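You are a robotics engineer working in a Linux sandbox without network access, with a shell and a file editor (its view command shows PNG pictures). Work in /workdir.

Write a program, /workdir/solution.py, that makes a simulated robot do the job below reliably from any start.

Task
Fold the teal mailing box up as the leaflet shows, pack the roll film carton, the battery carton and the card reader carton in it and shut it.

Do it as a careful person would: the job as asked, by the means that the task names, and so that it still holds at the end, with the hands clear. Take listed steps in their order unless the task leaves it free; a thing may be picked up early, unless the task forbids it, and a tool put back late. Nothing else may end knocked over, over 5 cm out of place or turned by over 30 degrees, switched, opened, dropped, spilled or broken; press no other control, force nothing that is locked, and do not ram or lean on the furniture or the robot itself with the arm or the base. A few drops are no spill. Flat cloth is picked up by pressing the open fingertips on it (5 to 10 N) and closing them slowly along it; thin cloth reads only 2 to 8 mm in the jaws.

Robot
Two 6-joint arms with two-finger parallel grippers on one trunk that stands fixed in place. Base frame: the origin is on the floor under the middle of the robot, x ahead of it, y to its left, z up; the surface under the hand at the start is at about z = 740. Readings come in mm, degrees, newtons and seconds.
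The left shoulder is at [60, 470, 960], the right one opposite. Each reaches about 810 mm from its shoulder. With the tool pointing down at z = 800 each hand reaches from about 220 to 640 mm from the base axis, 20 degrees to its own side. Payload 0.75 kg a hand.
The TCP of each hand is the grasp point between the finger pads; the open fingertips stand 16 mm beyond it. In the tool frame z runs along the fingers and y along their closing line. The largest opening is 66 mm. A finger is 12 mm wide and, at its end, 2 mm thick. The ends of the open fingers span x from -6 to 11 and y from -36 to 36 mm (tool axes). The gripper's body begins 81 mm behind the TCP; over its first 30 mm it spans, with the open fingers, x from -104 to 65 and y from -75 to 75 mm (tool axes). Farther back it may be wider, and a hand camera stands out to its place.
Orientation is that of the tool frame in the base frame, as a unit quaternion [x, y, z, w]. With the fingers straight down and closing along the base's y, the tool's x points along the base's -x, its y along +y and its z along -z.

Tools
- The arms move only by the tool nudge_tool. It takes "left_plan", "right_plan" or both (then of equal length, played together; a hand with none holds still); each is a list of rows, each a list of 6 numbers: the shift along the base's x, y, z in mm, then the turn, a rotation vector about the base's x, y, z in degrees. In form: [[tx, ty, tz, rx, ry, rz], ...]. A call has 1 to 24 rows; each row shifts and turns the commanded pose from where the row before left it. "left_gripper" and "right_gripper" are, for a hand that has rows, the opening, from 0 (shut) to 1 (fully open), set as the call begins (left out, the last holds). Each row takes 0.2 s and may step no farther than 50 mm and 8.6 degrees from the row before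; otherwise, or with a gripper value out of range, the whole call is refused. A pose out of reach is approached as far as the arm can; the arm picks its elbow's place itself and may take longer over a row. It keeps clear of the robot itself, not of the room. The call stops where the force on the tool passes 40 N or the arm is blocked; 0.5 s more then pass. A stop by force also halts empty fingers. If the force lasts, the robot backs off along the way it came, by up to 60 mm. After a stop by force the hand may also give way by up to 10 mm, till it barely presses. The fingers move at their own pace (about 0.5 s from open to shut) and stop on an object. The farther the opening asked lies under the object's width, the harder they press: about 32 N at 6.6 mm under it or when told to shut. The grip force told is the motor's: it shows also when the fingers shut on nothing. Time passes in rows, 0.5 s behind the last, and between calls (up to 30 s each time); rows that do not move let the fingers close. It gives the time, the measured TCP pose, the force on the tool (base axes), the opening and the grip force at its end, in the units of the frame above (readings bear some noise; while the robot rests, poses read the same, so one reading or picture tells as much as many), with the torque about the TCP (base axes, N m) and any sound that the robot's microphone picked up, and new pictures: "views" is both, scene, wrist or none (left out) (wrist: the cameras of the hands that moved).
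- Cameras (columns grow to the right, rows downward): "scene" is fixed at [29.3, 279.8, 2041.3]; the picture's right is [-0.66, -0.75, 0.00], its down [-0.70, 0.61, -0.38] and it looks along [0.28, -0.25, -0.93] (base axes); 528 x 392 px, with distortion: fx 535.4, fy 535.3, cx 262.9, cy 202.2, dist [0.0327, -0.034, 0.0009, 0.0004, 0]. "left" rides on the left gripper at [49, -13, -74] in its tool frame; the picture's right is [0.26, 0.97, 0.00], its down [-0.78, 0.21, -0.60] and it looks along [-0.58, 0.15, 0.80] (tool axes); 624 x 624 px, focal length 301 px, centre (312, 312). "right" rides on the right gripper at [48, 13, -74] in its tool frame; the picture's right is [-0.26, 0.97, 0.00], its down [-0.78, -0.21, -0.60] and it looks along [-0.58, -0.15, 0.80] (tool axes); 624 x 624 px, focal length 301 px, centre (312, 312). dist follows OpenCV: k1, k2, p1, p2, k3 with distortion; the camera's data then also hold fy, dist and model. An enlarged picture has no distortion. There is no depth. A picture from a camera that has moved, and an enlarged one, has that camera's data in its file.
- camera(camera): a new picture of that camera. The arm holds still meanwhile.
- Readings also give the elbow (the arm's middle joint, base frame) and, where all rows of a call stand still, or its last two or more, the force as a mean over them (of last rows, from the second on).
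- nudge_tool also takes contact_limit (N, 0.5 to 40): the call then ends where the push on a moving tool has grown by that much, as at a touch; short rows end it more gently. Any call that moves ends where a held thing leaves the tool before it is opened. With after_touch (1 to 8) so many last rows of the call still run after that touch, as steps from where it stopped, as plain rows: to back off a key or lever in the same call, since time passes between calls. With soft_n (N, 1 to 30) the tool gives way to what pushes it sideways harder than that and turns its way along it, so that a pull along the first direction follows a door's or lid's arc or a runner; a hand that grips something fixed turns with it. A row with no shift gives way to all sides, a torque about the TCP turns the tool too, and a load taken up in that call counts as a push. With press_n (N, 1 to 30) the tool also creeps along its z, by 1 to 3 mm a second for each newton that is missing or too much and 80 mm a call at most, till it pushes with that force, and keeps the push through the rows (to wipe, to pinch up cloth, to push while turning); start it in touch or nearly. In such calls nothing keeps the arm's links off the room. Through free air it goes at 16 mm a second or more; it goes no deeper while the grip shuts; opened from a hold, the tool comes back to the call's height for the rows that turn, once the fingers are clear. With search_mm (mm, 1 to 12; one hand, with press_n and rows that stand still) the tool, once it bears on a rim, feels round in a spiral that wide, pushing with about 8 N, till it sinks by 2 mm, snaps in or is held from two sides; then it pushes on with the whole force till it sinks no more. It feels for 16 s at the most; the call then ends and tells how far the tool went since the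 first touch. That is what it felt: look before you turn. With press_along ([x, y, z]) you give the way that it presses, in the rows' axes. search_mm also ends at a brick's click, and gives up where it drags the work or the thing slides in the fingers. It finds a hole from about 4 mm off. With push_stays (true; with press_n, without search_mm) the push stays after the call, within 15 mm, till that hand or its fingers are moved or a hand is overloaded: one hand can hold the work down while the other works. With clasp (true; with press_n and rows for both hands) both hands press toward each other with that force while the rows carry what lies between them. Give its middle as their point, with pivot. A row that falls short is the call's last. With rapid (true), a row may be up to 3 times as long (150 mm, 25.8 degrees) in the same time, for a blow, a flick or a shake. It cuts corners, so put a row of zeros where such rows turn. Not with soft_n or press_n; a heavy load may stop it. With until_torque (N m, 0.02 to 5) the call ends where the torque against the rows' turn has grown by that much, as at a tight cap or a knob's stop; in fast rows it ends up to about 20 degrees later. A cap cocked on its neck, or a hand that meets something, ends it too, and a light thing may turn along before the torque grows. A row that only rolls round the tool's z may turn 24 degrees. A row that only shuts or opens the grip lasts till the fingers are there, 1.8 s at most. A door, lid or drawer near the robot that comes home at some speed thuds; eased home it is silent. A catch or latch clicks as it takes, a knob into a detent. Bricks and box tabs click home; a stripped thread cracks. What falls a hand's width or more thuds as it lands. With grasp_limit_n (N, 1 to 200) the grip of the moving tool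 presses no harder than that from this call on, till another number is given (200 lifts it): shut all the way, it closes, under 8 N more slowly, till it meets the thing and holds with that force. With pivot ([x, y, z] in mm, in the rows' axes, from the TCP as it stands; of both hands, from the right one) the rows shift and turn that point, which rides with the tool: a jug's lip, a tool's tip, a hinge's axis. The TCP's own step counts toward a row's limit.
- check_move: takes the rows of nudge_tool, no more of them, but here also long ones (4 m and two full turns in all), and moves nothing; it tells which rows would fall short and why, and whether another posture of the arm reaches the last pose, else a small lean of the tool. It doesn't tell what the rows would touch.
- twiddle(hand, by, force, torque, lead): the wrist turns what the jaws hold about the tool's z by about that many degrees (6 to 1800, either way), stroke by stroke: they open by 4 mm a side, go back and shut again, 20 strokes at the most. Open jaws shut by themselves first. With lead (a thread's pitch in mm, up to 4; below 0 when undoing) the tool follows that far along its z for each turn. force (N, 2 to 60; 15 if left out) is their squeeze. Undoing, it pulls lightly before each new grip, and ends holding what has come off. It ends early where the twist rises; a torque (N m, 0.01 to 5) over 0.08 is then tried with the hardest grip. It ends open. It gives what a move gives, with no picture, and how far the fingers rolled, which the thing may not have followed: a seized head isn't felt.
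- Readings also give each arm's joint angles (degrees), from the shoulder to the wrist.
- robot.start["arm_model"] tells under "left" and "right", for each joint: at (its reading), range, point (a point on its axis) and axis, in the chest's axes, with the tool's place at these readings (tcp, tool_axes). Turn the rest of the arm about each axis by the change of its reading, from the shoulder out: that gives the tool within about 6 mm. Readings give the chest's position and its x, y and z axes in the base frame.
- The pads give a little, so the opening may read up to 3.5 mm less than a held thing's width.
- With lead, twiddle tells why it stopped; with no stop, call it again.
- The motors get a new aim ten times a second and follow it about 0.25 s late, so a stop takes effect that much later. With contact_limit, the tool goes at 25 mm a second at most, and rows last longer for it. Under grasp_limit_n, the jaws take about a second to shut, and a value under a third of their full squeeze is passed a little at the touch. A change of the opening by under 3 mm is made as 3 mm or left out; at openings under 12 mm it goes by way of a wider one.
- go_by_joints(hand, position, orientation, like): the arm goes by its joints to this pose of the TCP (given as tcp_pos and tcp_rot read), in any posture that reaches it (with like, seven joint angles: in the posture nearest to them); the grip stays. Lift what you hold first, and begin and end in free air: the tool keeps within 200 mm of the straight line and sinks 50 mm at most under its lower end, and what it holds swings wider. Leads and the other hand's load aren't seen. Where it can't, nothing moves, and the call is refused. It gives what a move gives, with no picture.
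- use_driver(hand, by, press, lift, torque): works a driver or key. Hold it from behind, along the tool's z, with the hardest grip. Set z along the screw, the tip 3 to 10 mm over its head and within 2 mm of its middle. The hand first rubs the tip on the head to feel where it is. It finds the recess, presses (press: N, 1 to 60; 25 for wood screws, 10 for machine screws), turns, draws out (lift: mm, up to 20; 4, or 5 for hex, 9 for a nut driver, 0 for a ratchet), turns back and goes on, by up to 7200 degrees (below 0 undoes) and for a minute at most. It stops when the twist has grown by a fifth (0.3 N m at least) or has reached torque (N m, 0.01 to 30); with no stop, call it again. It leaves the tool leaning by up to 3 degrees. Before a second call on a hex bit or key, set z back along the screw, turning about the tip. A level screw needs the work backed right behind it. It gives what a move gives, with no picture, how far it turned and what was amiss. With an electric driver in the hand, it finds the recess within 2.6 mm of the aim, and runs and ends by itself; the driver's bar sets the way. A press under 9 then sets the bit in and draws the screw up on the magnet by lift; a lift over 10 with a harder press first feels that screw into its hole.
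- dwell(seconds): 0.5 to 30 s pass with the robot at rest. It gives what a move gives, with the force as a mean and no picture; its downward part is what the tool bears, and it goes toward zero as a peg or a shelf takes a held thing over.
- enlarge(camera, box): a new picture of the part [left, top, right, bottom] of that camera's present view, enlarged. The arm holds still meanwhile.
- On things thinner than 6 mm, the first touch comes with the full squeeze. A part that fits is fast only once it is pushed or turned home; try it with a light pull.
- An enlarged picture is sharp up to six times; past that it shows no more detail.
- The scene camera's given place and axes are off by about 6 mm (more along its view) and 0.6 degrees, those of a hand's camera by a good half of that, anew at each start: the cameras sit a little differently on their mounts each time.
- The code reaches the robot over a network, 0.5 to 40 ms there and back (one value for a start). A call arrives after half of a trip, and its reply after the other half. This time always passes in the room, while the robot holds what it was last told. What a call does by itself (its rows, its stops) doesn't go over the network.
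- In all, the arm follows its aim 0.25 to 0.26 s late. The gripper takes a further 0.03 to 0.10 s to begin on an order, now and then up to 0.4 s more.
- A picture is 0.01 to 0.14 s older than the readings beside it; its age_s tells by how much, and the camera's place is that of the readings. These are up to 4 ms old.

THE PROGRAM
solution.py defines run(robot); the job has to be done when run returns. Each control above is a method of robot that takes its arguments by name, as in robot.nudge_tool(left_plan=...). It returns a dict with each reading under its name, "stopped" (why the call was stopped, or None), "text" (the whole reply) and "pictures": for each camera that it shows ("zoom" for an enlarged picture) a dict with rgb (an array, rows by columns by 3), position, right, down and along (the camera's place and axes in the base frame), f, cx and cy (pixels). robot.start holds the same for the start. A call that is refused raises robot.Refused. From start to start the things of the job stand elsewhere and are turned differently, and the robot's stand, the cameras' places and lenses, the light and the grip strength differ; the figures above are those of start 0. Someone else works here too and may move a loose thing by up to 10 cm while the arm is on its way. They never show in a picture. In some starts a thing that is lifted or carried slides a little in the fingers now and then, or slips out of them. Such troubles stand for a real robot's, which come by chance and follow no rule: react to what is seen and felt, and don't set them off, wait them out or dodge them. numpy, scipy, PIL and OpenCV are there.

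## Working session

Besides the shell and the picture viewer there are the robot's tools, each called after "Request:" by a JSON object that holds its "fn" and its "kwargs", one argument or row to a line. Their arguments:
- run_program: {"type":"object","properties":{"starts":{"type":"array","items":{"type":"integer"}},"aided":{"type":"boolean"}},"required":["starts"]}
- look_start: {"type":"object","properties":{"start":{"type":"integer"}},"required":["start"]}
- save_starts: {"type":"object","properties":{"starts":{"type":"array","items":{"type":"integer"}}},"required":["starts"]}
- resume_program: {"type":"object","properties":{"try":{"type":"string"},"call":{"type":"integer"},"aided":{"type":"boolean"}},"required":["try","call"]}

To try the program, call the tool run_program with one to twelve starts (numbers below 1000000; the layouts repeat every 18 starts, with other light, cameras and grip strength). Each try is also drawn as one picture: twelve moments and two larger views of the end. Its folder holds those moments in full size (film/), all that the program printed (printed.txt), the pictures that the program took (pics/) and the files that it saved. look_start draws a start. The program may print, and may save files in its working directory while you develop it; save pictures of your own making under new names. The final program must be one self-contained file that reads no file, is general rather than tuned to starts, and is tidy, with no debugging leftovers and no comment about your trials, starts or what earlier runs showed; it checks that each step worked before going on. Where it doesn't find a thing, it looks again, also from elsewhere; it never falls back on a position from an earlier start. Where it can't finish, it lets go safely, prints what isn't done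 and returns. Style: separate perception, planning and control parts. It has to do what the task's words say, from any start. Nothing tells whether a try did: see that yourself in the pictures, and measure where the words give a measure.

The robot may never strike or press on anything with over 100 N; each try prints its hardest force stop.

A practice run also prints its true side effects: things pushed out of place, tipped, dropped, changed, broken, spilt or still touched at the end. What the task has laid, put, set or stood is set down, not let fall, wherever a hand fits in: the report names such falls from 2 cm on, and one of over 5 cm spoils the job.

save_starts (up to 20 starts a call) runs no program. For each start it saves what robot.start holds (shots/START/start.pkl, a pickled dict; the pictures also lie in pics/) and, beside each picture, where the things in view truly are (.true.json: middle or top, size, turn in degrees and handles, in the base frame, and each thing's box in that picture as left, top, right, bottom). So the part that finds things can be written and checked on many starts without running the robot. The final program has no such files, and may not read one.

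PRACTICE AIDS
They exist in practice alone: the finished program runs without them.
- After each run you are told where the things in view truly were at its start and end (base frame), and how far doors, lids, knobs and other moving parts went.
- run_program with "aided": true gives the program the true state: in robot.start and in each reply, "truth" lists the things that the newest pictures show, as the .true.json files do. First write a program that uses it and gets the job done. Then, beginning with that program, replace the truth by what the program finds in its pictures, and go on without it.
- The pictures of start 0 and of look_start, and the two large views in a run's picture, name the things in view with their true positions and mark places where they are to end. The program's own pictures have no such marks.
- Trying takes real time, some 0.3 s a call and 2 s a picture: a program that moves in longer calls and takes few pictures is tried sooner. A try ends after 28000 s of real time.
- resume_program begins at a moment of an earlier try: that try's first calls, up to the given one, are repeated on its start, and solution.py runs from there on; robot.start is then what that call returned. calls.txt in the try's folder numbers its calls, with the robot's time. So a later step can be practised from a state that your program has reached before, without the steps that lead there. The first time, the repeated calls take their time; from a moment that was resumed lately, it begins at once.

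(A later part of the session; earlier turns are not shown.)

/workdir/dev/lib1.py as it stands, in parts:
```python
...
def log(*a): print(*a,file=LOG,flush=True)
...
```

```bash
cd /workdir; cat dev/a_geo.py dev/b_kin.py dev/c_model.py
```

```text
import cv2
import numpy as np
from scipy.optimize import least_squares
from scipy.spatial.transform import Rotation

HANDS = ("left", "right")
EX, EY, EZ = np.eye(3)


def vec(*values):
    return np.array(values, float)


def unit(v):
    return np.asarray(v, float) / np.linalg.norm(v)


def turn(rotvec):
    """Rotation matrix of a rotation vector in degrees."""
    x, y, z = np.radians(rotvec)
    angle = np.sqrt(x * x + y * y + z * z)
    if angle < 1e-12:
        return np.eye(3)
    k = np.array([[0, -z, y], [z, 0, -x], [-y, x, 0]]) / angle
    return np.eye(3) + np.sin(angle) * k + (1 - np.cos(angle)) * k @ k


def rotvec(matrix):
    return np.degrees(Rotation.from_matrix(matrix[:3, :3]).as_rotvec())


def pose(position=(0, 0, 0), rotation=None):
    m = np.eye(4)
    m[:3, 3] = position
    if rotation is not None:
        m[:3, :3] = rotation
    return m


def inverse(m):
    return pose(-m[:3, :3].T @ m[:3, 3], m[:3, :3].T)


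def apply(m, points):
    return np.asarray(points, float) @ m[:3, :3].T + m[:3, 3]


def turn_about(point, rotation_vector):
    r = turn(rotation_vector)
    return pose(point - r @ point, r)


def flat_pose(x, y, yaw, z=0.0):
    return pose((x, y, z), turn((0, 0, yaw)))


def yaw_of(m):
    return np.degrees(np.arctan2(m[1, 0], m[0, 0]))


def wrap(angle, period=360.0):
    return (angle + period / 2) % period - period / 2


def blend(a, b, s):
    """The pose at the fraction s of the way from a to b."""
    return pose(a[:3, 3] + s * (b[:3, 3] - a[:3, 3]),
                turn(s * rotvec(b[:3, :3] @ a[:3, :3].T)) @ a[:3, :3])


def sind(a):
    return np.sin(np.radians(a))


def cosd(a):
    return np.cos(np.radians(a))


class Kinematics:
    """Six joints with a spherical wrist; angles in degrees."""

    UPPER = vec(59.5, 0, 300)
    FOREARM = 300.0
    HAND = 199.75
    LOW = vec(-175, -104, 2, -175, -105, -175)
    HIGH = vec(175, 70, 178, 175, 126, 175)

    def __init__(self, hand):
        self.sign = -1.0 if hand == "left" else 1.0
        self.shoulder = vec(60, -470 * self.sign, 960)

    def chain(self, q):
        """Tool pose, and a point and the direction of each joint's axis."""
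        local = (self.sign * EZ, EY, EY, self.sign * EZ, EY, self.sign * EZ)
        links = (0 * EZ, self.UPPER, self.FOREARM * EZ, 0 * EZ, 0 * EZ, self.HAND * EZ)
        p, r, points, axes = self.shoulder, np.eye(3), [], []
        for angle, axis, link in zip(q, local, links):
            points.append(p)
            axes.append(r @ axis)
            r = r @ turn(axis * angle)
            p = p + r @ link
        return pose(p, r), np.array(points), np.array(axes)

    def forward(self, q):
        return self.chain(q)[0]

    def jacobian(self, q):
        """Tool shift (mm) and turn (rad) per radian of each joint."""
        tool, points, axes = self.chain(q)
        return np.vstack([np.cross(axes, tool[:3, 3] - points).T, axes.T])

    def solve(self, tool, near):
        """Joint angles for a tool pose, nearest to `near`; None if out of reach."""
        w = tool[:3, 3] - self.HAND * tool[:3, 2] - self.shoulder
        upper, reach = np.linalg.norm(self.UPPER), np.linalg.norm(w)
        c = (reach ** 2 - upper ** 2 - self.FOREARM ** 2) / (2 * upper * self.FOREARM)
        if abs(c) > 0.995:
            return None
        bend, heading = np.arccos(c), np.arctan2(w[1], w[0])
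        lean = np.arctan2(np.hypot(w[0], w[1]), w[2]) - np.arctan2(
            self.FOREARM * np.sin(bend), upper + self.FOREARM * c)
        crook = np.arctan2(self.UPPER[0], self.UPPER[2])
        arm = np.degrees([self.sign * heading, lean - crook, bend + crook])
        m = (turn(EZ * np.degrees(heading)) @ turn(EY * (arm[1] + arm[2]))).T @ tool[:3, :3]
        found = []
        for flip in (1, -1):
            wrist = np.degrees([self.sign * np.arctan2(flip * m[1, 2], flip * m[0, 2]),
                                flip * np.arccos(np.clip(m[2, 2], -1, 1)),
                                self.sign * np.arctan2(flip * m[2, 1], -flip * m[2, 0])])
            found.append(np.r_[arm, near[3:] + wrap(wrist - near[3:])])
        return min(found, key=lambda q: np.abs(q - near).sum())

    def weight_torques(self, q):
        """The torques (N m) that the arm's own weight puts on its joints."""
        tool, points, axes = self.chain(q)
        masses = (((points[1] + points[2]) / 2, 0.8, 2), ((points[2] + points[3]) / 2, 0.55, 3),
                  (apply(tool, (-12, 0, -110)), 0.75, 6))
        torques = np.zeros(6)
        for centre, mass, joints in masses:
            moments = np.cross(centre - points[:joints], (0, 0, -9.81e-3 * mass))
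            torques[:joints] += (moments * axes[:joints]).sum(1)
        return torques

    def margin(self, q):
        """Degrees left to the nearest joint limit."""
        return -1.0 if q is None else min((q - self.LOW).min(), (self.HIGH - q).min())


TABLE_Z = 740.0
CARD = 3.0


def mirrored(half):
    return half + [(-x, y) for x, y in reversed(half)]


def make_panels():
    """name: (parent, point on the crease, crease axis, outline), all in the flat blank's frame."""
    panels = {
        "base": (None, None, None, mirrored([(86.5, -71.5), (86.5, 71.5)])),
        "front": ("base", (0, -71.5), (-1, 0), mirrored([(88.3, -125.6), (88.3, -78), (86.5, -71.5)])),
        "top": ("front", (0, -124.6), (-1, 0), mirrored([(84.5, -131.2), (84.5, -124.6)])),
        "inner": ("top", (0, -131.2), (-1, 0), mirrored(
            [(30.3, -183.3), (32.3, -186.2), (63.5, -186.2), (65.5, -183.3), (81.3, -183.3), (84.3, -131.2)])),
        "back": ("base", (0, 71.5), (1, 0), mirrored([(86.6, 71.5), (86.6, 125.6)])),
        "lid": ("back", (0, 124.9), (1, 0), mirrored([(82.8, 124.9), (82.8, 258.2)])),
        "flap": ("lid", (0, 257.8), (1, 0), mirrored([(77.3, 257.8), (65.5, 302.3)])),
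    }
    ear = [(90, 68.3), (138.1, 68.3), (138.1, 108.5), (128.2, 128.4), (90, 128.4)]
    wing = [(82.2, 131.5), (91.4, 133.5), (100.3, 139.1), (109.3, 149.1), (118.2, 163), (127.2, 181),
            (127.2, 233.7), (82.2, 251.2)]
    side = [(86.5, -69.1), (139.8, -69.1), (139.8, 69.1), (86.5, 69.1)]
    for tag, s in (("L", -1), ("R", 1)):
        panels["side" + tag] = ("base", (s * 86.5, 0), (0, -s), [(s * x, y) for x, y in side][::s])
        panels["wing" + tag] = ("lid", (s * 82.2, 0), (0, -s), [(s * x, y) for x, y in wing][::s])
        for end, e in (("F", -1), ("B", 1)):
            panels["ear" + end + tag] = ("side" + tag, (0, e * 68.3), (e, 0),
                                         [(s * x, e * y) for x, y in ear][::s * e])
    return {name: (parent, parent and vec(*point, CARD / 2), parent and vec(*axis, 0), np.array(outline, float))
            for name, (parent, point, axis, outline) in panels.items()}


PANELS = make_panels()
CREASES = [name for name in PANELS if name != "base"]
SLOTS = [np.array([(s * 29.4, -67.8), (s * 29.4, -63.2), (s * 66.2, -63.2), (s * 66.2, -67.8)][::s])
         for s in (-1, 1)]


def panel_poses(angles):
    """Where each panel's points of the flat blank have gone, in the box's frame."""
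    poses = {}
    for name, (parent, point, axis, _) in PANELS.items():
        poses[name] = poses[parent] @ turn_about(point, axis * angles.get(name, 0.0)) if parent else np.eye(4)
    return poses


def inside(outline, points):
    x, y = points[..., 0, None], points[..., 1, None]
    a, b = outline, np.roll(outline, -1, 0)
    crosses = (a[:, 1] > y) != (b[:, 1] > y)
    at = a[:, 0] + (y - a[:, 1]) * (b[:, 0] - a[:, 0]) / (b[:, 1] - a[:, 1] + 1e-9)
    return (crosses & (x < at)).sum(-1) % 2 == 1


def make_edges(spacing=4.0):
    """Points on the cut edges of each panel, with the outward normals there."""
    edges = {}
    for name, (_, _, _, outline) in PANELS.items():
        points, normals = [], []
        for loop in [outline] + (SLOTS if name == "base" else []):
            for a, b in zip(loop, np.roll(loop, -1, 0)):
                length = np.linalg.norm(b - a)
                count = int((length - 2) / spacing + 0.5)
                for s in (np.arange(count) + 0.5) / max(count, 1):
                    points.append(a + (b - a) * s)
                    normals.append(vec(b[1] - a[1], a[0] - b[0]) / length)
        points, normals = np.array(points), np.array(normals)
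        cut = np.ones(len(points), bool)
        for other in PANELS:
            if other != name:
                cut &= ~inside(PANELS[other][3], points + 0.6 * normals)
        edges[name] = (points[cut], normals[cut])
    return edges


EDGES = make_edges()
```

```bash
cd /workdir; cat dev/d_see.py dev/e_find.py
```

```text
class Picture:
    """One picture, free of distortion, with the colour measures that the search for edges needs."""

    def __init__(self, data):
        rgb = np.ascontiguousarray(data["rgb"])
        self.f, self.cx, self.cy = data["f"], data["cx"] - 0.5, data["cy"] - 0.5
        if data.get("dist") is not None:
            matrix = np.array([[self.f, 0, self.cx], [0, self.f, self.cy], [0, 0, 1]])
            rgb = cv2.undistort(rgb, matrix, np.array(data["dist"], float))
        axes = np.stack([data["right"], data["down"], data["along"]], 1)
        self.told_pose = pose(data["position"], Rotation.from_matrix(axes).as_matrix())
        self.rgb = rgb
        self.height, self.width = rgb.shape[:2]
        smooth = cv2.GaussianBlur(rgb.astype(np.float32), (0, 0), 0.7)
        r, g, b = cv2.split(smooth)
        self.grey = (r + g + b) / 3
        self.chroma = (g + b) / 2 - r
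        self.tealness = self.chroma / (self.grey + 12)
        self.teal = self.tealness > 0.25
        self.card_grey = np.percentile(self.grey[self.teal], 70) if self.teal.any() else 100.0
        dark = (self.tealness < 0.2) & (self.grey < 0.95 * self.card_grey)
        bulk = cv2.morphologyEx(dark.astype(np.uint8), cv2.MORPH_OPEN, disc(6))
        self.hidden = cv2.dilate(bulk, disc(3)) > 0

    def project(self, camera, points):
        p = apply(inverse(camera), points)
        depth = np.maximum(p[..., 2], 1e-3)
        return np.stack([self.cx + self.f * p[..., 0] / depth, self.cy + self.f * p[..., 1] / depth], -1)

    def onto_level(self, camera, pixels, z):
        """Where the rays through these pixels meet the level z."""
        pixels = np.asarray(pixels, float)
        rays = np.stack([(pixels[..., 0] - self.cx) / self.f, (pixels[..., 1] - self.cy) / self.f,
                         np.ones(pixels.shape[:-1])], -1) @ camera[:3, :3].T
        return camera[:3, 3] + rays * ((z - camera[2, 3]) / rays[..., 2:])

    def holds(self, pixels, border=3):
        return ((pixels[..., 0] > border) & (pixels[..., 0] < self.width - 1 - border)
                & (pixels[..., 1] > border) & (pixels[..., 1] < self.height - 1 - border))

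    @staticmethod
    def sample(image, pixels):
        grid = np.atleast_2d(pixels[..., 0]).astype(np.float32), np.atleast_2d(pixels[..., 1]).astype(np.float32)
        values = cv2.remap(image.astype(np.float32), *grid, cv2.INTER_LINEAR, borderMode=cv2.BORDER_REPLICATE)
        return values.reshape(pixels.shape[:-1])


def disc(radius):
    return cv2.getStructuringElement(cv2.MORPH_ELLIPSE, (2 * radius + 1, 2 * radius + 1))


def first_card(poses, eye, points):
    """For the rays from the eye through the points: the fraction of the way at which each meets card first."""
    nearest = np.full(len(points), np.inf)
    for name, m in poses.items():
        back = inverse(m)
        e, p = apply(back, eye), apply(back, points)
        face = CARD if e[2] > CARD / 2 else 0.0
        s = (face - e[2]) / (p[:, 2] - e[2] + 1e-9)
        at = e[:2] + s[:, None] * (p[:, :2] - e[:2])
        outline = PANELS[name][3]
        near = np.flatnonzero((s > 0) & (at > outline.min(0)).all(1) & (at < outline.max(0)).all(1))
        hit = inside(outline, at[near])
        for slot in SLOTS if name == "base" else []:
            hit &= ~inside(slot, at[near])
        nearest[near[hit]] = np.minimum(nearest[near[hit]], s[near[hit]])
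    return nearest


def visible_edges(picture, camera, box, angles):
    """The points of the cut edges in view: panel, point on the flat blank, outward normal in the picture,
    and whether the card's colour ends there (else more card lies behind)."""
    poses = {name: box @ m for name, m in panel_poses(angles).items()}
    eye = camera[:3, 3]
    names, local, world, along, outward, rim = [], [], [], [], [], []
    for name, (points, normals) in EDGES.items():
        m = poses[name]
        e = apply(inverse(m), eye)
        p = np.c_[points, np.full(len(points), CARD if e[2] > CARD / 2 else 0.0)]
        n = np.c_[normals, np.zeros(len(points))]
        distance = np.linalg.norm(e - p, axis=1)
        keep = abs(e[2] - CARD / 2) / distance > 0.06
        names += [name] * keep.sum()
        local.append(p[keep])
        world.append(apply(m, p[keep]))
        outward.append(n[keep] @ m[:3, :3].T)
        along.append(np.cross(n[keep], EZ) @ m[:3, :3].T)
        rim.append((((e - p) * n).sum(1) / distance * CARD * picture.f / distance)[keep])
    names = np.array(names)
    local, world, along, outward, rim = map(np.concatenate, (local, world, along, outward, rim))
    pixels = picture.project(camera, world)
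    tangent = picture.project(camera, world + 0.1 * along) - pixels
    normal = np.c_[tangent[:, 1], -tangent[:, 0]] / (np.linalg.norm(tangent, axis=1)[:, None] + 1e-9)
    normal *= np.sign(((picture.project(camera, world + 0.1 * outward) - pixels) * normal).sum(1))[:, None]
    depth = apply(inverse(camera), world)[:, 2]
    keep = picture.holds(pixels) & (depth > 20)
    names, local, world, normal, rim, depth = (a[keep] for a in (names, local, world, normal, rim, depth))
    keep = first_card(poses, eye, world) > 1 - 1.5 / depth
    beyond = world + (normal @ camera[:3, :2].T) * (2.5 * depth / picture.f)[:, None]
    ends = (rim > 1.5) | np.isinf(first_card(poses, eye, beyond))
    return names[keep], local[keep], normal[keep], ends[keep]


def edge_candidates(picture, pixels, normal, ends, reach, count=3):
    """Offsets along the normals (px) at which the card's face seems to end; NaN where there is none."""
    steps = np.arange(-reach - 3, reach + 4)
    line = pixels[:, None] + steps[None, :, None] * normal[:, None]
    side = np.c_[normal[:, 1], -normal[:, 0]][:, None]
    chroma, grey, tealness = (sum(picture.sample(image, line + k * side) for k in (-1.5, 0, 1.5)) / 3
                              for image in (picture.chroma, picture.grey, picture.tealness))
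    blocked = (picture.sample(picture.hidden, line) > 0) | ~picture.holds(line, 1)
    fall = (chroma[:, 1:-3] - chroma[:, 3:-1]) / (np.maximum(chroma[:, :-4], 0) + 10)
    step = np.abs(grey[:, 1:-3] - grey[:, 3:-1]) / (grey[:, 2:-2] + 10)
    valid = (tealness[:, :-4] > 0.25) & ~blocked[:, 2:-2] & ~blocked[:, 4:]
    sharp = np.where(ends[:, None], chroma[:, 1:-3] - chroma[:, 3:-1], np.abs(grey[:, 1:-3] - grey[:, 3:-1]))
    score = np.where(ends[:, None], fall / 0.16, np.where(tealness[:, 4:] > 0.25, step / 0.07, 0))
    left, middle, right = sharp[:, :-2], sharp[:, 1:-1], sharp[:, 2:]
    peak = (middle >= left) & (middle > right) & valid[:, 1:-1] & (score[:, 1:-1] > 1)
    offset = steps[3:-3] + np.clip(0.5 * (left - right) / np.minimum(left - 2 * middle + right, -1e-6), -0.5, 0.5)
    order = np.argsort(np.where(peak, np.abs(offset), np.inf), 1)[:, :count]
    return np.take_along_axis(np.where(peak, offset, np.nan), order, 1)


def ancestors(name):
    return [] if name == "base" else [name] + ancestors(PANELS[name][0])


class Fit:
    """Fits the card's model to a picture. The unknowns are a shift and turn of the camera (in its own axes),
    a shift and turn of the box (in its own axes), and the angles of the creases."""

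    def __init__(self, picture, camera, box, angles, spread):
        self.picture, self.start = picture, (camera, box, dict(angles))
        self.prior = np.linalg.inv(spread + 1e-8 * np.eye(len(spread)))
        self.x = np.zeros(12 + len(CREASES))
        self.information = np.zeros_like(self.prior)

    def state(self):
        camera, box, angles = self.start
        x = self.x
        return (camera @ pose(x[:3], turn(x[3:6])), box @ pose(x[6:9], turn(x[9:12])),
                {name: angles.get(name, 0.0) + x[12 + i] for i, name in enumerate(CREASES)})

    def linearise(self, names, local, normal):
        camera, box, angles = self.state()
        poses = {name: box @ m for name, m in panel_poses(angles).items()}
        world = np.zeros_like(local)
        for name in set(names):
            world[names == name] = apply(poses[name], local[names == name])
        p = apply(inverse(camera), world)
        pull = np.c_[normal, -(normal * p[:, :2]).sum(1) / p[:, 2]] * (self.picture.f / p[:, 2:])
        pull_world = pull @ camera[:3, :3].T
        jacobian = np.zeros((len(p), len(self.x)))
        jacobian[:, :3] = -pull
        jacobian[:, 3:6] = -np.radians(np.cross(p, pull))
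        jacobian[:, 6:9] = pull_world @ box[:3, :3]
        jacobian[:, 9:12] = np.radians(np.cross(world - box[:3, 3], pull_world) @ box[:3, :3])
        for name in set(names):
            rows = names == name
            for crease in ancestors(name):
                _, point, axis, _ = PANELS[crease]
                arm = world[rows] - apply(poses[crease], point)
                jacobian[rows, 12 + CREASES.index(crease)] = np.radians(
                    np.cross(arm, pull_world[rows]) @ (poses[crease][:3, :3] @ axis))
        return self.picture.project(camera, world), jacobian

    def run(self, reaches=(16, 8, 4)):
        for reach in reaches:
            names, local, normal, ends = visible_edges(self.picture, *self.state())
            self.names, self.matched, self.shown = names, np.zeros(len(names), bool), np.zeros(len(names), bool)
            if len(names) < 10:
                return self
            origin, _ = self.linearise(names, local, normal)
            found = edge_candidates(self.picture, origin, normal, ends, reach)
            for scale in reach * vec(0.6, 0.45, 0.3, 0.25):
                pixels, jacobian = self.linearise(names, local, normal)
                misses = np.nan_to_num(found - ((pixels - origin) * normal).sum(1)[:, None], nan=1e3)
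                miss = misses[np.arange(len(misses)), np.abs(misses).argmin(1)]
                weight = np.where(ends, 1.0, 0.5) / (1 + (miss / scale) ** 2) ** 2 / (1.0 + scale) ** 2
                self.information = jacobian.T @ (weight[:, None] * jacobian)
                self.x += np.linalg.solve(self.information + self.prior,
                                          jacobian.T @ (weight * miss) - self.prior @ self.x)
            self.pixels, self.miss, self.ends = pixels, miss, ends
            self.shown = self.picture.sample(self.picture.hidden, pixels) == 0
            self.matched = (np.abs(miss) < 1.5) & self.shown
        return self

    def spread(self):
        return np.linalg.inv(self.information + self.prior)

    def share(self, *panels):
        """The share of the edges in plain view that were found where the model has them."""
        rows = self.shown & (np.isin(self.names, panels) if panels else True)
        return (self.matched & rows).sum() / max(rows.sum(), 8)


def silhouette(picture, camera, box, angles, origin, scale, size):
    """The card as the camera sees it, drawn on a map of the table."""
    mask = np.zeros((size, size), np.uint8)
    eye = camera[:3, 3]
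    for name, m in panel_poses(angles).items():
        outline = PANELS[name][3]
        p = apply(box @ m, np.c_[outline, np.full(len(outline), CARD / 2)])
        p = eye + (p - eye) * (box[2, 3] - eye[2]) / (p[:, 2:] - eye[2])
        cv2.fillPoly(mask, [np.round((p[:, 1::-1] - origin[::-1]) / scale * 16).astype(np.int32)], 1, shift=4)
    return mask


def table_map(picture, camera, image, z, low, high, scale):
    """An image resampled onto the level z; rows run along x and columns along y. Also tells what is in view."""
    x, y = np.meshgrid(np.arange(low[0], high[0], scale), np.arange(low[1], high[1], scale), indexing="ij")
    points = np.stack([x, y, np.full(x.shape, z)], -1)
    pixels = picture.project(camera, points).astype(np.float32)
    values = cv2.remap(image.astype(np.float32), pixels[..., 0], pixels[..., 1], cv2.INTER_LINEAR)
    return values, picture.holds(pixels, 0)


def search_box(picture, camera, angles, z, yaws, scale=4.0, half=400.0):
    """The pose on the table at which the card's silhouette covers the teal in the picture best."""
    low, high = vec(150, -250) - half, vec(650, 450) + half
    evidence = np.where(picture.teal, 1.0, np.where(picture.hidden, 0.0, -1.0))
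    evidence, in_view = table_map(picture, camera, evidence, z, low, high, scale)
    evidence *= in_view
    middle, best = vec(380, 100), (-np.inf, None)
    for yaw in yaws:
        shape = silhouette(picture, camera, flat_pose(*middle, yaw, z), angles, middle - half, scale,
                           int(2 * half / scale))
        template = 2.0 * shape - cv2.dilate(shape, disc(4))
        _, score, _, (column, row) = cv2.minMaxLoc(
            cv2.matchTemplate(evidence, template.astype(np.float32), cv2.TM_CCORR))
        if score > best[0]:
            best = score, flat_pose(*(low + half + scale * vec(row, column)), yaw, z)
    return best[1]


def spread_of(camera=(0, 0), box=(0, 0), lift=(0, 0), **angles):
    """Covariance for a Fit from the deviations of the camera (mm, degrees), of the box along the table,
    of the box off the table, and of the creases."""
    sigma = np.r_[[camera[0]] * 3, [camera[1]] * 3, box[0], box[0], lift[0], lift[1], lift[1], box[1],
                  [angles.get(name, 0.0) for name in CREASES]]
    return np.diag(sigma ** 2)


def nominal_mount(hand):
    s = -1 if hand == "left" else 1
    axes = np.array([[-0.2562 * s, 0.9666, 0], [-0.776, -0.206 * s, -0.596], [-0.5763, -0.1526 * s, 0.8028]])
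    return pose((48.8, 12.85 * s, -73.05), Rotation.from_matrix(axes.T).as_matrix())


class ArmModel:
    """How an arm and its camera truly stand for given joint readings."""

    PRIOR = np.r_[0.7, 0.5, 0.5, 3, 3, 3, [3] * 3, [0.3] * 3, 3, 3, 1.5]

    def __init__(self, hand, errors=np.zeros(15)):
        self.errors = errors
        self.offset = errors[:6]
        self.mount = nominal_mount(hand) @ pose(errors[6:9], turn(errors[9:12]))
        self.kin = Kinematics(hand)
        self.kin.shoulder = self.kin.shoulder + errors[12:]

    def camera(self, readings):
        return self.kin.forward(readings + self.offset) @ self.mount


def calibrate(sightings, box):
    """Fits both arms' errors and the blank's pose to sightings (hand, joint readings, camera pose in the
    blank's frame, its covariance). Returns the arms' models, the blank's pose and each sighting's misfit."""
    noise = np.diag(vec(0.3, 0.3, 0.3, 0.07, 0.07, 0.07) ** 2)
    weights = [np.linalg.cholesky(np.linalg.inv(0.1 * s[3] + noise)).T for s in sightings]
    prior = np.r_[ArmModel.PRIOR, ArmModel.PRIOR, 15, 15, 2, 3]

    def unpack(x):
        models = {hand: ArmModel(hand, x[15 * i:15 * i + 15]) for i, hand in enumerate(HANDS)}
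        return models, box @ pose(x[30:33], turn(EZ * x[33]))

    def misfits(x):
        models, blank = unpack(x)
        gaps = [inverse(blank @ seen) @ models[hand].camera(readings) for hand, readings, seen, _ in sightings]
        return np.array([w @ np.r_[gap[:3, 3], rotvec(gap)] for w, gap in zip(weights, gaps)])

    x = least_squares(lambda x: np.r_[misfits(x).ravel(), x / prior], np.zeros(len(prior)), x_scale=prior,
                      loss="soft_l1", f_scale=2.0, ftol=1e-4).x
    return *unpack(x), np.linalg.norm(misfits(x), axis=1)
```

```bash
cd /workdir; cat dev/g_rig.py dev/h_plan.py dev/i_job.py dev/z_dev.py dev/viz.py dev/off.py
```

```text
class Trouble(Exception):
    """A step could not be done."""


class Arm:
    """One arm's state. Its paths are lists of true joint angles, one for each row of 0.2 s."""

    SAG = vec(0, 0.203, 0.088, 0.705, 0.6, 0)
    REST = vec(0, 0.147, 0.086, 0, 0, 0)
    FRICTION = vec(0.138, 0.57, 0.076, 0.106, 0.238, 0.168)
    LOAD_FRICTION = vec(0, 0.084, 0.102, 0, 0, 0)

    def __init__(self, hand):
        self.hand = hand
        self.told = Kinematics(hand)
        self.model = ArmModel(hand)
        self.readings = self.sent = self.wanted = None
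        self.heading = np.ones(6)
        self.opening, self.force = 66.0, np.zeros(3)

    def update(self, reply):
        q = np.delete(reply[self.hand + "_joint angles"], 2)
        told = pose(reply[self.hand + "_tcp_pos"], Rotation.from_quat(reply[self.hand + "_tcp_rot"]).as_matrix())
        finer = self.told.solve(told, q)
        self.readings = (finer + q) / 2 if finer is not None and np.abs(finer - q).max() < 0.5 else q
        self.opening, self.force = reply[self.hand + "_opening"], np.array(reply[self.hand + "_force"])

    @property
    def kin(self):
        return self.model.kin

    @property
    def joints(self):
        return self.readings + self.model.offset

    @property
    def aim(self):
        return self.wanted + self.model.offset

    @property
    def tool(self):
        return self.kin.forward(self.joints)

    @property
    def aimed_tool(self):
        return self.kin.forward(self.aim)

    def command(self, joints):
        """The joint command that brings the soft joints to these angles against weight and friction."""
        wanted = joints - self.model.offset
        step = wanted - self.wanted
        self.heading = np.where(np.abs(step) > 0.004, np.sign(step), self.heading)
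        self.wanted = wanted
        load = self.told.weight_torques(wanted)
        drag = self.FRICTION + self.LOAD_FRICTION * np.abs(load)
        return wanted - self.SAG * load - self.REST + self.heading * drag

    def rows(self, path):
        rows = []
        for joints in path:
            command = self.command(joints)
            a, b = self.told.forward(self.sent), self.told.forward(command)
            row = np.r_[b[:3, 3] - a[:3, 3], rotvec(b[:3, :3] @ a[:3, :3].T)]
            excess = max(np.linalg.norm(row[:3]) / 49.5, np.linalg.norm(row[3:]) / 8.5)
            if excess > 1:
                row /= excess
                command = self.told.solve(pose(a[:3, 3] + row[:3], turn(row[3:]) @ a[:3, :3]), command)
            rows.append(row.tolist())
            self.sent = command
        return rows

    def line(self, poses, speed=150.0, start=None):
        """A path along straight lines through these tool poses."""
        q = self.aim if start is None else start
        a, path = self.kin.forward(q), []
        for b in poses:
            steps = max(np.linalg.norm(b[:3, 3] - a[:3, 3]) / (0.2 * speed),
                        np.linalg.norm(rotvec(b[:3, :3] @ a[:3, :3].T)) / min(6.0, 2.0 + 0.04 * speed), 0.5)
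            steps = int(np.ceil(steps - 0.05))
            for i in range(steps):
                q = self.kin.solve(blend(a, b, (i + 1) / steps), q)
                if self.kin.margin(q) < 2:
                    raise Trouble(f"the {self.hand} hand can't reach {b[:3, 3].round()}")
                path.append(q)
            a = b
        return path

    def swing(self, goal, start=None):
        """A path that is straight in the joints."""
        start = self.aim if start is None else start
        poses = [self.kin.forward(start + s * (goal - start)) for s in np.linspace(0, 1, 13)]
        steps = max(max(np.linalg.norm(b[:3, 3] - a[:3, 3]) / 36, np.linalg.norm(rotvec(b @ inverse(a))) / 7)
                    for a, b in zip(poses, poses[1:])) * 12
        steps = int(max(steps, np.abs(goal - start).max() / 10)) + 1
        return [start + (goal - start) * (i + 1) / steps for i in range(steps)]


class Rig:
    """Talks to the robot."""

    def __init__(self, robot):
        self.robot = robot
        self.arms = {hand: Arm(hand) for hand in HANDS}
        self.note(robot.start)

    def note(self, reply):
        self.reply = reply
        for arm in self.arms.values():
            if arm.hand + "_tcp_pos" in reply:
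                arm.update(reply)
        return reply

    def call(self, name, **arguments):
        return self.note(getattr(self.robot, name)(**arguments))

    def jump(self, hand, joints):
        """Goes by the joints, which also makes the commanded pose known."""
        arm = self.arms[hand]
        arm.wanted = arm.readings
        command = arm.command(joints)
        goal = arm.told.forward(command)
        self.call("go_by_joints", hand=hand, position=goal[:3, 3].tolist(),
                  orientation=Rotation.from_matrix(goal[:3, :3]).as_quat().tolist(),
                  like=np.insert(command, 2, 0).tolist())
        arm.sent = command

    def play(self, paths, openings=None, rest=0, **options):
        """Plays the hands' paths together, with the fingers set to these openings (mm) as they begin."""
        paths = {hand: list(paths.get(hand) or [self.arms[hand].aim]) for hand in {**paths, **(openings or {})}}
        length = max(map(len, paths.values())) + rest
        for first in range(0, length, 24):
            arguments = dict(options)
            for hand, path in paths.items():
                path += [path[-1]] * (length - len(path))
                arguments[hand + "_plan"] = self.arms[hand].rows(path[first:first + 24])
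                if hand in (openings or {}):
                    arguments[hand + "_gripper"] = min(openings[hand] / 66.0, 1.0)
            reply = self.call("nudge_tool", **arguments)
            if reply["stopped"] or "short by" in reply["text"]:
                raise Trouble("a move was cut short: " + str(reply["stopped"] or "out of reach"))

    def picture(self, camera):
        return Picture(self.call("camera", camera=camera)["pictures"][camera])

    def close_up(self, camera_pose, points):
        """The scene camera's enlarged picture of these points."""
        whole = self.robot.start["pictures"]["scene"]
        height, width = whole["rgb"].shape[:2]
        p = apply(inverse(camera_pose), points)
        pixels = p[:, :2] / p[:, 2:] * whole["f"] + (whole["cx"], whole["cy"])
        low = np.clip(pixels.min(0) - 6, 0, (width - 40, height - 40))
        high = np.clip(pixels.max(0) + 6, low + 40, (width, height))
        return Picture(self.call("enlarge", camera="scene", box=[int(v) for v in (*low, *high)])["pictures"]["zoom"])


def facing(z, x):
    """Tool axes with the fingers along z and the tool's x as near to x as may be."""
    z = unit(z)
    y = unit(np.cross(z, x))
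    return np.stack([np.cross(y, z), y, z], 1)


def leaning(heading, lean, roll=0.0):
    """Tool axes: fingers down but tipped by `lean` toward the compass direction `heading`, the camera on the
    side they come from, then rolled about the fingers."""
    return turn(EZ * heading) @ turn(EY * -lean) @ np.diag([-1.0, 1, -1]) @ turn(EZ * roll)


def placed(point, axes, tool_point=(3, 0, 16)):
    """The tool pose with these axes that puts a point of the tool (the tip of the shut fingers) at a place."""
    return pose(np.asarray(point, float) - axes @ tool_point, axes)


READY = vec(30, 10, 100, 0, 60, 0)


def posture(arm, tool):
    """Joint angles for a tool pose with the wrist bent the usual way; None if there are none."""
    q = arm.kin.solve(tool, READY)
    if q is not None and q[4] < 0:
        q = np.r_[q[:3], wrap(q[3] + 180), -q[4], wrap(q[5] + 180)]
    if q is not None:
        q[3:] = wrap(q[3:])
    return q if arm.kin.margin(q) > 4 else None


def bearing(arm, point):
    return np.degrees(np.arctan2(*(np.asarray(point)[1::-1] - arm.kin.shoulder[1::-1])))


def parked(arm):
    point = vec(300, -480 * arm.kin.sign, 980)
    return posture(arm, placed(point, leaning(bearing(arm, point), 0)))


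def survey_postures(arm, box):
    """Postures from which the hand's camera sees the flat blank from many sides."""
    middle = apply(box, (0, 50, 0))
    middle[:2] = np.clip(middle[:2], (280, -50), (400, 200))
    heading = bearing(arm, middle)
    postures = []
    for swing, lean, roll, height in ((0, 5, 0, 130), (70, 35, 0, 70), (40, 20, 130, 90), (0, 45, 170, 80),
                                      (0, 25, 70, 60), (-70, 35, 40, 80), (-60, 30, -90, 120), (0, 40, -140, 60)):
        axes = leaning(heading + swing, lean, roll - swing)
        sight = axes @ nominal_mount(arm.hand)[:3, 2]
        tip = middle + height * EZ - np.r_[unit(sight[:2]) * min(90, -height * np.hypot(*sight[:2]) / sight[2]), 0]
        for back in range(0, 200, 10):
            point = tip - back * vec(cosd(heading), sind(heading), 0)
            point[0] = min(point[0], 390)
            q = posture(arm, placed(point, axes))
            if q is not None and q[2] > 35 and 15 < q[4] < 115:
                postures.append(q)
                break
    return postures


class Job:
    def __init__(self, robot):
        self.rig = Rig(robot)
        self.arms = self.rig.arms
        self.scene = Picture(robot.start["pictures"]["scene"]).told_pose
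        self.box = None
        self.angles = dict.fromkeys(CREASES, 0.0)

    def corners(self, margin=0.0):
        points = np.concatenate([apply(self.box @ m, np.c_[PANELS[name][3], np.zeros(len(PANELS[name][3]))])
                                 for name, m in panel_poses(self.angles).items()])
        return np.concatenate([points + margin * vec(x, y, 0) for x in (-1, 1) for y in (-1, 1)])

    def find_blank(self):
        whole = self.rig.picture("scene")
        self.box = search_box(whole, self.scene, self.angles, TABLE_Z, range(0, 360, 4))
        picture = self.rig.close_up(self.scene, self.corners(15))
        fit = Fit(picture, self.scene, self.box, {}, spread_of(camera=(6, 0.6), box=(5, 2))).run((24, 12, 6, 4))
        show(fit, "blank")
        self.box = fit.state()[1]
        return fit

    def survey(self):
        for hand, arm in self.arms.items():
            self.rig.jump(hand, parked(arm))
        overview = self.find_blank()
        sightings = []
        for hand, arm in self.arms.items():
            errors = np.eye(4)
            for i, q in enumerate(survey_postures(arm, self.box)):
                self.rig.play({hand: arm.swing(q)}, rest=2, views="wrist")
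                picture = Picture(self.rig.reply["pictures"][hand])
                guess = arm.model.camera(arm.readings)
                fit = Fit(picture, guess @ errors, self.box, {}, spread_of(camera=(8, 4))).run((40, 30, 16, 8, 4))
                show(fit, hand)
                if fit.share() > 0.7:
                    errors = inverse(guess) @ fit.state()[0]
                    sightings.append((hand, arm.readings, inverse(self.box) @ fit.state()[0], fit.spread()[:6, :6]))
            self.rig.play({hand: arm.swing(parked(arm))})
        models, box, misfit = calibrate(sightings, self.box)
        log('misfit', misfit, [m.errors for m in models.values()], box[:3, 3], yaw_of(box))
        for hand, arm in self.arms.items():
            arm.model = models[hand]
        self.box = box
        guess = box @ inverse(overview.state()[1]) @ overview.state()[0]
        self.scene = Fit(overview.picture, guess, box, {}, spread_of(camera=(6, 0.6))).run((6, 4)).state()[0]

    def look(self, camera="scene", reaches=(20, 10, 5, 4), slack=(6, 3), **loose):
        if camera == "scene":
            picture, where, sure = self.rig.close_up(self.scene, self.corners(15)), self.scene, (0.1, 0.01)
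        else:
            arm = self.arms[camera]
            picture, where, sure = self.rig.picture(camera), arm.model.camera(arm.readings), (0.5, 0.15)
        spread = spread_of(camera=sure, box=slack, lift=(0.3, 0.2), **{**dict.fromkeys(CREASES, 1.5), **loose})
        fit = Fit(picture, where, self.box, self.angles, spread).run(reaches)
        _, box, self.angles = fit.state()
        self.box = flat_pose(*box[:2, 3], yaw_of(box), self.box[2, 3])
        show(fit, camera)
        return fit


import pickle,time,base64,os
np.set_printoptions(precision=1,suppress=True,linewidth=220)
LOG=open('log.txt','w'); CALLS=[]; RIG=[None]
def log(*a): print(*a,file=LOG,flush=True)
def truth(): return {t['name'].replace('teal mailing box','').strip():t for t in RIG[0].reply.get('truth',[])}
SHORT={'left side':'sideL','right side':'sideR','left front ear':'earFL','right front ear':'earFR','left back ear':'earBL','right back ear':'earBR','front wall':'front','wall top':'top','inner wall':'inner','back wall':'back','lid':'lid','lid flap':'flap','left lid wing':'wingL','right lid wing':'wingR'}
def tstr():
    T=truth()
    return ('TRUE '+str(T['']['centre'])+str(T['']['yaw'])+'/'+str(T['']['tilt'])+' '+' '.join(f"{SHORT[n]}={t['now']:.0f}" for n,t in T.items() if n in SHORT and abs(t['now'])>1.5)) if '' in T else ''
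def ncall(): return len(CALLS)+BASE[0]
BASE=[0]
def show(fit,name):
    _,b,a=fit.state()
    log(f'#{ncall()} fit {name} share {fit.share():.2f} n {fit.matched.sum()} box',b[:3,3],round(yaw_of(b),1),' '.join(f'{k}={v:.0f}' for k,v in a.items() if abs(v)>2),tstr())
    os.makedirs('fits',exist_ok=True); cv2.imwrite(f'fits/{ncall():03d}_{name}.jpg',draw_fit(fit))
    pickle.dump((fit.start,fit.prior,CALLS[-1][2].get('pictures')),open(f'fits/{ncall():03d}_{name}.pkl','wb'))
_call=Rig.call
def call(self,name,**kw):
    r=_call(self,name,**kw); RIG[0]=self
    CALLS.append((name,kw,{k:(v if k!='pictures' else {c:{a:(b if a!='rgb' else cv2.imencode('.png',b)[1]) for a,b in p.items()} for c,p in v.items()}) for k,v in r.items()},{h:(a.sent,a.wanted,a.heading) for h,a in self.arms.items()}))
    known=('t:','left_','right_','chest','left joints','right joints')
    if name in('nudge_tool','go_by_joints','dwell'):
        for l in r['text'].split('\n'):
            if not l.startswith(known): log(f'#{ncall()} !!',l[:200])
    return r
Rig.call=call
def tip(job,h,pt=(3,0,16),tag=''):
    a=job.arms[h]; p=apply(inverse(job.box)@a.tool,pt); w=apply(inverse(job.box)@a.aimed_tool,pt)
    log(f'#{ncall()} {tag} {h} tip',p,'err',p-w,'F',a.force@job.box[:3,:3],'o',a.opening,tstr())
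def checkpoint(job,name):
    r=job.rig.robot; rep=job.rig.reply; job.rig.robot=None; job.rig.reply=None
    st={k:v for k,v in job.__dict__.items() if k!='rig'}
    st['arms']={h:{**{k:v for k,v in a.__dict__.items() if k not in('model','told')},'errors':a.model.errors} for h,a in job.arms.items()}
    scene=dict(r.start['pictures']['scene']) if not SCENE else SCENE[0]; scene=dict(scene); scene['rgb']=np.zeros(scene['rgb'].shape[:2]+(0,),'u1')
    pickle.dump((ncall(),st,scene),open(f'ck_{name}.pkl','wb')); job.rig.robot=r; job.rig.reply=rep
    log('CHECKPOINT',name,ncall())
SCENE=[]
def restore(robot,blob):
    n,st,scene=pickle.loads(base64.b64decode(blob)); BASE[0]=n; SCENE.append(scene)
    job=Job.__new__(Job); job.rig=Rig.__new__(Rig); job.rig.robot=robot; job.rig.arms={h:Arm(h) for h in HANDS}; job.rig.reply=robot.start
    robot.start.setdefault('pictures',{})['scene']=scene
    arms=st.pop('arms'); job.__dict__.update(st); job.arms=job.rig.arms
    for h,a in arms.items():
        job.arms[h].model=ArmModel(h,a.pop('errors')); job.arms[h].__dict__.update(a)
    RIG[0]=job.rig
    return job
def run(robot):
    t=time.time()
    try: main(restore(robot,BLOB) if 'BLOB' in globals() else Job(robot))
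    except Trouble as e: log('TROUBLE',e); print('TROUBLE',e)
    finally: pickle.dump(CALLS,open('log.pkl','wb')); log('real s',round(time.time()-t))
def draw_fit(fit,scale=1):
    m=cv2.resize(fit.picture.rgb[:,:,::-1],None,fx=scale,fy=scale).copy()
    if hasattr(fit,'pixels'):
      for p,ok,sh,e in zip(fit.pixels,fit.matched,fit.shown,fit.ends):
        cv2.circle(m,tuple(int(round(x*16)) for x in (p+.5)*scale-.5),20,((0,255,0) if e else (0,255,255)) if ok else ((0,0,255) if sh else (255,0,0)),-1,cv2.LINE_AA,4)
    return m
def tile(I,cols,S,fn='/workdir/tmp/t.png'):
    I=[cv2.resize(m,(S,int(m.shape[0]*S/m.shape[1])),interpolation=cv2.INTER_AREA) for m in I]
    rows=[]
    for i in range(0,len(I),cols):
        H=max(m.shape[0] for m in I[i:i+cols]); c=np.zeros((H,S*cols,3),np.uint8)
        for j,m in enumerate(I[i:i+cols]): c[:m.shape[0],j*S:(j+1)*S]=m
        rows.append(c)
    cv2.imwrite(fn,np.vstack(rows))
def load_pic(path):
    import json
    c=json.load(open(path[:-4]+'.json')); c['rgb']=cv2.imread(path)[:,:,::-1]; return c
np.set_printoptions(precision=1,suppress=True,linewidth=220)
import glob,time,pickle,sys
exec(''.join(open(f).read() for f in sorted(glob.glob('/workdir/dev/[a-y]_*.py'))+['/workdir/dev/viz.py']))
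def rundir(run): return sorted(glob.glob('/workdir/runs/'+('' if run=='last' else run)+'*'))[-1]
def loadlog(run): return pickle.load(open(rundir(run)+'/log.pkl','rb'))
def pic(p):
    p=dict(p); p['rgb']=cv2.imdecode(p['rgb'],1); return Picture(p)
def meas(r,h): return pose(r[h+'_tcp_pos'],Rotation.from_quat(r[h+'_tcp_rot']).as_matrix())
def joints(r,h):
    a=Arm(h); a.update(r); return a.readings
```

View /workdir/start0/pics/000_scene.png

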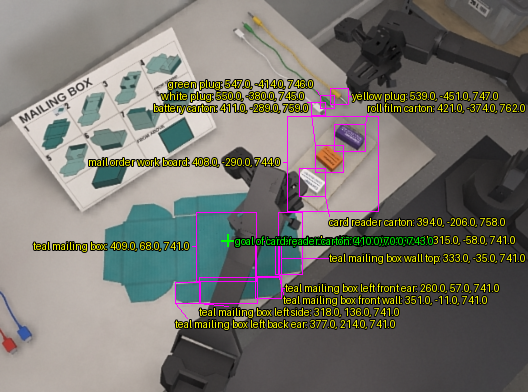

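```bash
cd /workdir; ls; ls runs; ls tmp | head -50; cat runs/005_start5/calls.txt | head -5; python3 - <<'E'
import pickle
L=pickle.load(open('runs/005_start5/log.pkl','rb'))
print(type(L),len(L))
for c in L[20:22]:
    r=c[2] if len(c)>2 else c
    print(c[0], r['text'][:1500] if isinstance(r,dict) and 'text' in r else str(r)[:1000])
E
```

```text
dev
mk.sh
pics
runs
shots
solution.py
start0
tile.py
tmp
002_start0
003_start5
004_start3
004_start5
005_start5
a.png
a2.py
a3.py
a4.py
a5.py
a6.py
a7.py
a8.py
b.png
c.png
cal.pkl
f1.py
fk0.py
k.py
mos.png
rect.py
scenes0.png
scenes1.png
t.png
t1.py
1 2.6 s go_by_joints
2 4.2 s go_by_joints
3 5.0 s nudge_tool
4 5.7 s nudge_tool
5 6.5 s nudge_tool
<class 'list'> 174
nudge_tool t: 18.2
left_tcp_pos: [305.6, 333.5, 847.4]
left_tcp_rot: [0.003, 1.0, 0.004, 0.004]
left_force: [0.6, -0.4, -4.7]
left_torque: [0.09, 0.22, 0.09]
left_opening: 66.0
left_gripper_force: 0.1
left_joint angles: [29.5, 1.5, 0.0, 133.2, -0.9, 45.2, 29.7]
left_elbow: [119.0, 436.9, 1257.9]
right_tcp_pos: [303.9, -415.0, 878.6]
right_tcp_rot: [-0.004, 1.0, -0.004, 0.003]
right_force: [0.8, 1.4, -6.1]
right_torque: [-0.04, 0.29, -0.07]
right_opening: 66.0
right_gripper_force: 0.0
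right_joint angles: [13.2, -8.4, 0.0, 137.0, -0.7, 51.3, 13.0]
right_elbow: [75.0, -467.2, 1265.0]
left joints allow a turn about the tool's z of: [200.0, -140.0]
right joints allow a turn about the tool's z of: [160.0, -180.0]
chest position: [0.0, -0.0, 960.0]
chest axes: [[1.0, 0.0, 0.0], [0.0, 1.0, 0.0], [0.0, 0.0, 1.0]]
nudge_tool t: 19.0
left_tcp_pos: [309.1, 333.5, 850.3]
left_tcp_rot: [0.006, 1.0, 0.001, 0.012]
left_force: [0.7, -1.6, -4.2]
left_torque: [0.1, 0.28, 0.05]
left_opening: 66.0
left_gripper_force: 0.1
left_joint angles: [29.3, 1.0, 0.0, 133.2, -1.1, 44.7, 29.3]
left_elbow: [115.9, 438.1, 1259.3]
right_tcp_pos: [308.2, -416.1, 881.2]
right_tcp_rot: [-0.007, 1.0, -0.007, 0.011]
right_force: [0.5, -0.2, -4.6]
right_torque: [-0.01, 0.32, -0.04]
right_opening: 66.0
right_gripper_force: 0.1
right_joint angles: [13.1, -8.7, 0.0, 136.6, -1.4, 51.0, 13.1]
right_elbow: [73.2, -467.2, 1266.1]
left joints allow a turn about the tool's z of: [200.0, -140.0]
right joints allow a turn about the tool's z of: [160.0, -180.0]
chest position: [0.0, -0.0, 960.0]
chest axes: [[1.0, 0.0, 0.0], [0.0, 1.0, 0.0], [0.0, 0.0, 1.0]]
```

```bash
cd /workdir; cat > tmp/l1.py <<'E'
exec(open('dev/off.py').read())
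import json
for s in range(18):
    T={}
    for f in glob.glob(f'shots/{s}/pics/*.true.json'):
        d=json.load(open(f)); d=d if isinstance(d,list) else d.get('things',d)
        for t in d: T[t['name']]=t
    b=T['teal mailing box']; o=[f"{s:2d} box {b['centre'][:2]} {b['yaw']}"]
    for n in T:
        if 'board' in n or 'leaflet' in n: o.append(f"{n[-7:]} {T[n].get('centre',T[n].get('top'))[:2]} {T[n].get('yaw')}")
        if 'carton' in n: o.append(f"{n[:4]} {T[n]['centre'][:2]} {T[n].get('yaw')}")
    print(' | '.join(o))
    if s==0: print(list(T)); print(T['teal mailing box']); print(T['teal mailing box front wall'])
E
python3 tmp/l1.py
```

```text
 0 box [409.0, 68.0] -37.0 | roll [421.0, -374.0] 12.0 | batt [411.0, -289.0] 3.0 | card [394.0, -206.0] 11.0 | k board [408.0, -290.0] 8.0
['teal mailing box', 'roll film carton', 'teal mailing box inside', 'battery carton', 'card reader carton', 'mail order work board', 'white plug', 'green plug', 'yellow plug', 'teal mailing box left front ear', 'teal mailing box front wall', 'teal mailing box wall top', 'teal mailing box inner wall', 'teal mailing box left side', 'teal mailing box right front ear', 'teal mailing box left back ear']
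{'name': 'teal mailing box', 'centre': [409.0, 68.0, 741.0], 'size': [173.0, 143.0, 3.0], 'yaw': -37.0, 'tilt': 0, 'foot_top_z': [740.0, 743.0], 'box': [238, 159, 396, 309]}
{'name': 'teal mailing box front wall', 'centre': [351.0, -11.0, 741.0], 'moves': 'turns', 'axis': [-0.8, 0.6, 0.0], 'pivot': [367.0, 11.0, 741.0], 'now': -0.0, 'shut_open': [90.0, 0.0], 'box': [207, 119, 332, 248]}
 1 box [360.0, 111.0] -12.0 | roll [604.0, -172.0] 100.0 | batt [519.0, -177.0] 91.0 | card [435.0, -190.0] 99.0
 2 box [366.0, 97.0] -34.0 | roll [409.0, -200.0] -96.0 | batt [492.0, -218.0] -105.0 | card [577.0, -229.0] -97.0 | k board [493.0, -216.0] -100.0
 3 box [429.0, -24.0] 10.0 | roll [544.0, -299.0] 88.0 | batt [459.0, -287.0] 79.0 | card [374.0, -284.0] 87.0 | k board [459.0, -291.0] 84.0
 4 box [487.0, 131.0] 26.0 | roll [401.0, -154.0] -78.0 | batt [485.0, -145.0] -87.0 | card [569.0, -129.0] -79.0
 5 box [352.0, 77.0] -2.0 | roll [536.0, -252.0] 82.0 | batt [453.0, -230.0] 73.0 | card [369.0, -217.0] 81.0 | leaflet [633.0, 101.0] -103.0
 6 box [329.0, 103.0] -32.0 | roll [537.0, -226.0] 85.0 | batt [453.0, -209.0] 76.0 | card [368.0, -201.0] 84.0 | k board [453.0, -212.0] 81.0
 7 box [304.0, 108.0] -18.0 | roll [335.0, -228.0] -100.0 | batt [417.0, -251.0] -109.0 | card [500.0, -267.0] -101.0 | k board [417.0, -248.0] -104.0
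 8 box [382.0, 172.0] -18.0 | roll [508.0, -153.0] 81.0 | batt [425.0, -132.0] 72.0 | card [341.0, -118.0] 80.0 | k board [425.0, -135.0] 77.0
 9 box [394.0, 89.0] -24.0 | roll [463.0, -272.0] 89.0 | batt [378.0, -262.0] 80.0 | card [293.0, -260.0] 88.0 | k board [378.0, -265.0] 85.0
10 box [398.0, 139.0] 28.0 | roll [391.0, -219.0] -65.0 | batt [471.0, -191.0] -74.0 | card [549.0, -156.0] -66.0 | k board [470.0, -188.0] -69.0
11 box [389.0, 128.0] 2.0 | roll [577.0, -126.0] 112.0 | batt [495.0, -150.0] 103.0 | card [416.0, -181.0] 111.0 | k board [496.0, -153.0] 108.0
12 box [437.0, 149.0] -8.0 | roll [417.0, -311.0] 4.0 | batt [420.0, -226.0] -5.0 | card [415.0, -141.0] 3.0 | k board [417.0, -226.0] 0.0
13 box [341.0, 126.0] -11.0 | roll [502.0, -159.0] 93.0 | batt [417.0, -155.0] 84.0 | card [332.0, -159.0] 92.0 | k board [417.0, -158.0] 89.0
14 box [398.0, 127.0] 25.0 | roll [542.0, -146.0] 103.0 | batt [457.0, -157.0] 94.0 | card [374.0, -175.0] 102.0 | k board [458.0, -160.0] 99.0
15 box [346.0, 163.0] -180.0 | roll [329.0, -221.0] -79.0 | batt [414.0, -214.0] -88.0 | card [498.0, -199.0] -80.0 | k board [413.0, -211.0] -83.0
16 box [400.0, 106.0] -1.0 | roll [549.0, -167.0] 92.0 | batt [464.0, -161.0] 83.0 | card [379.0, -163.0] 91.0 | k board [464.0, -164.0] 88.0
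17 box [329.0, 125.0] 13.0 | roll [312.0, -198.0] -84.0 | batt [397.0, -199.0] -93.0 | card [482.0, -191.0] -85.0 | k board [397.0, -196.0] -88.0
```

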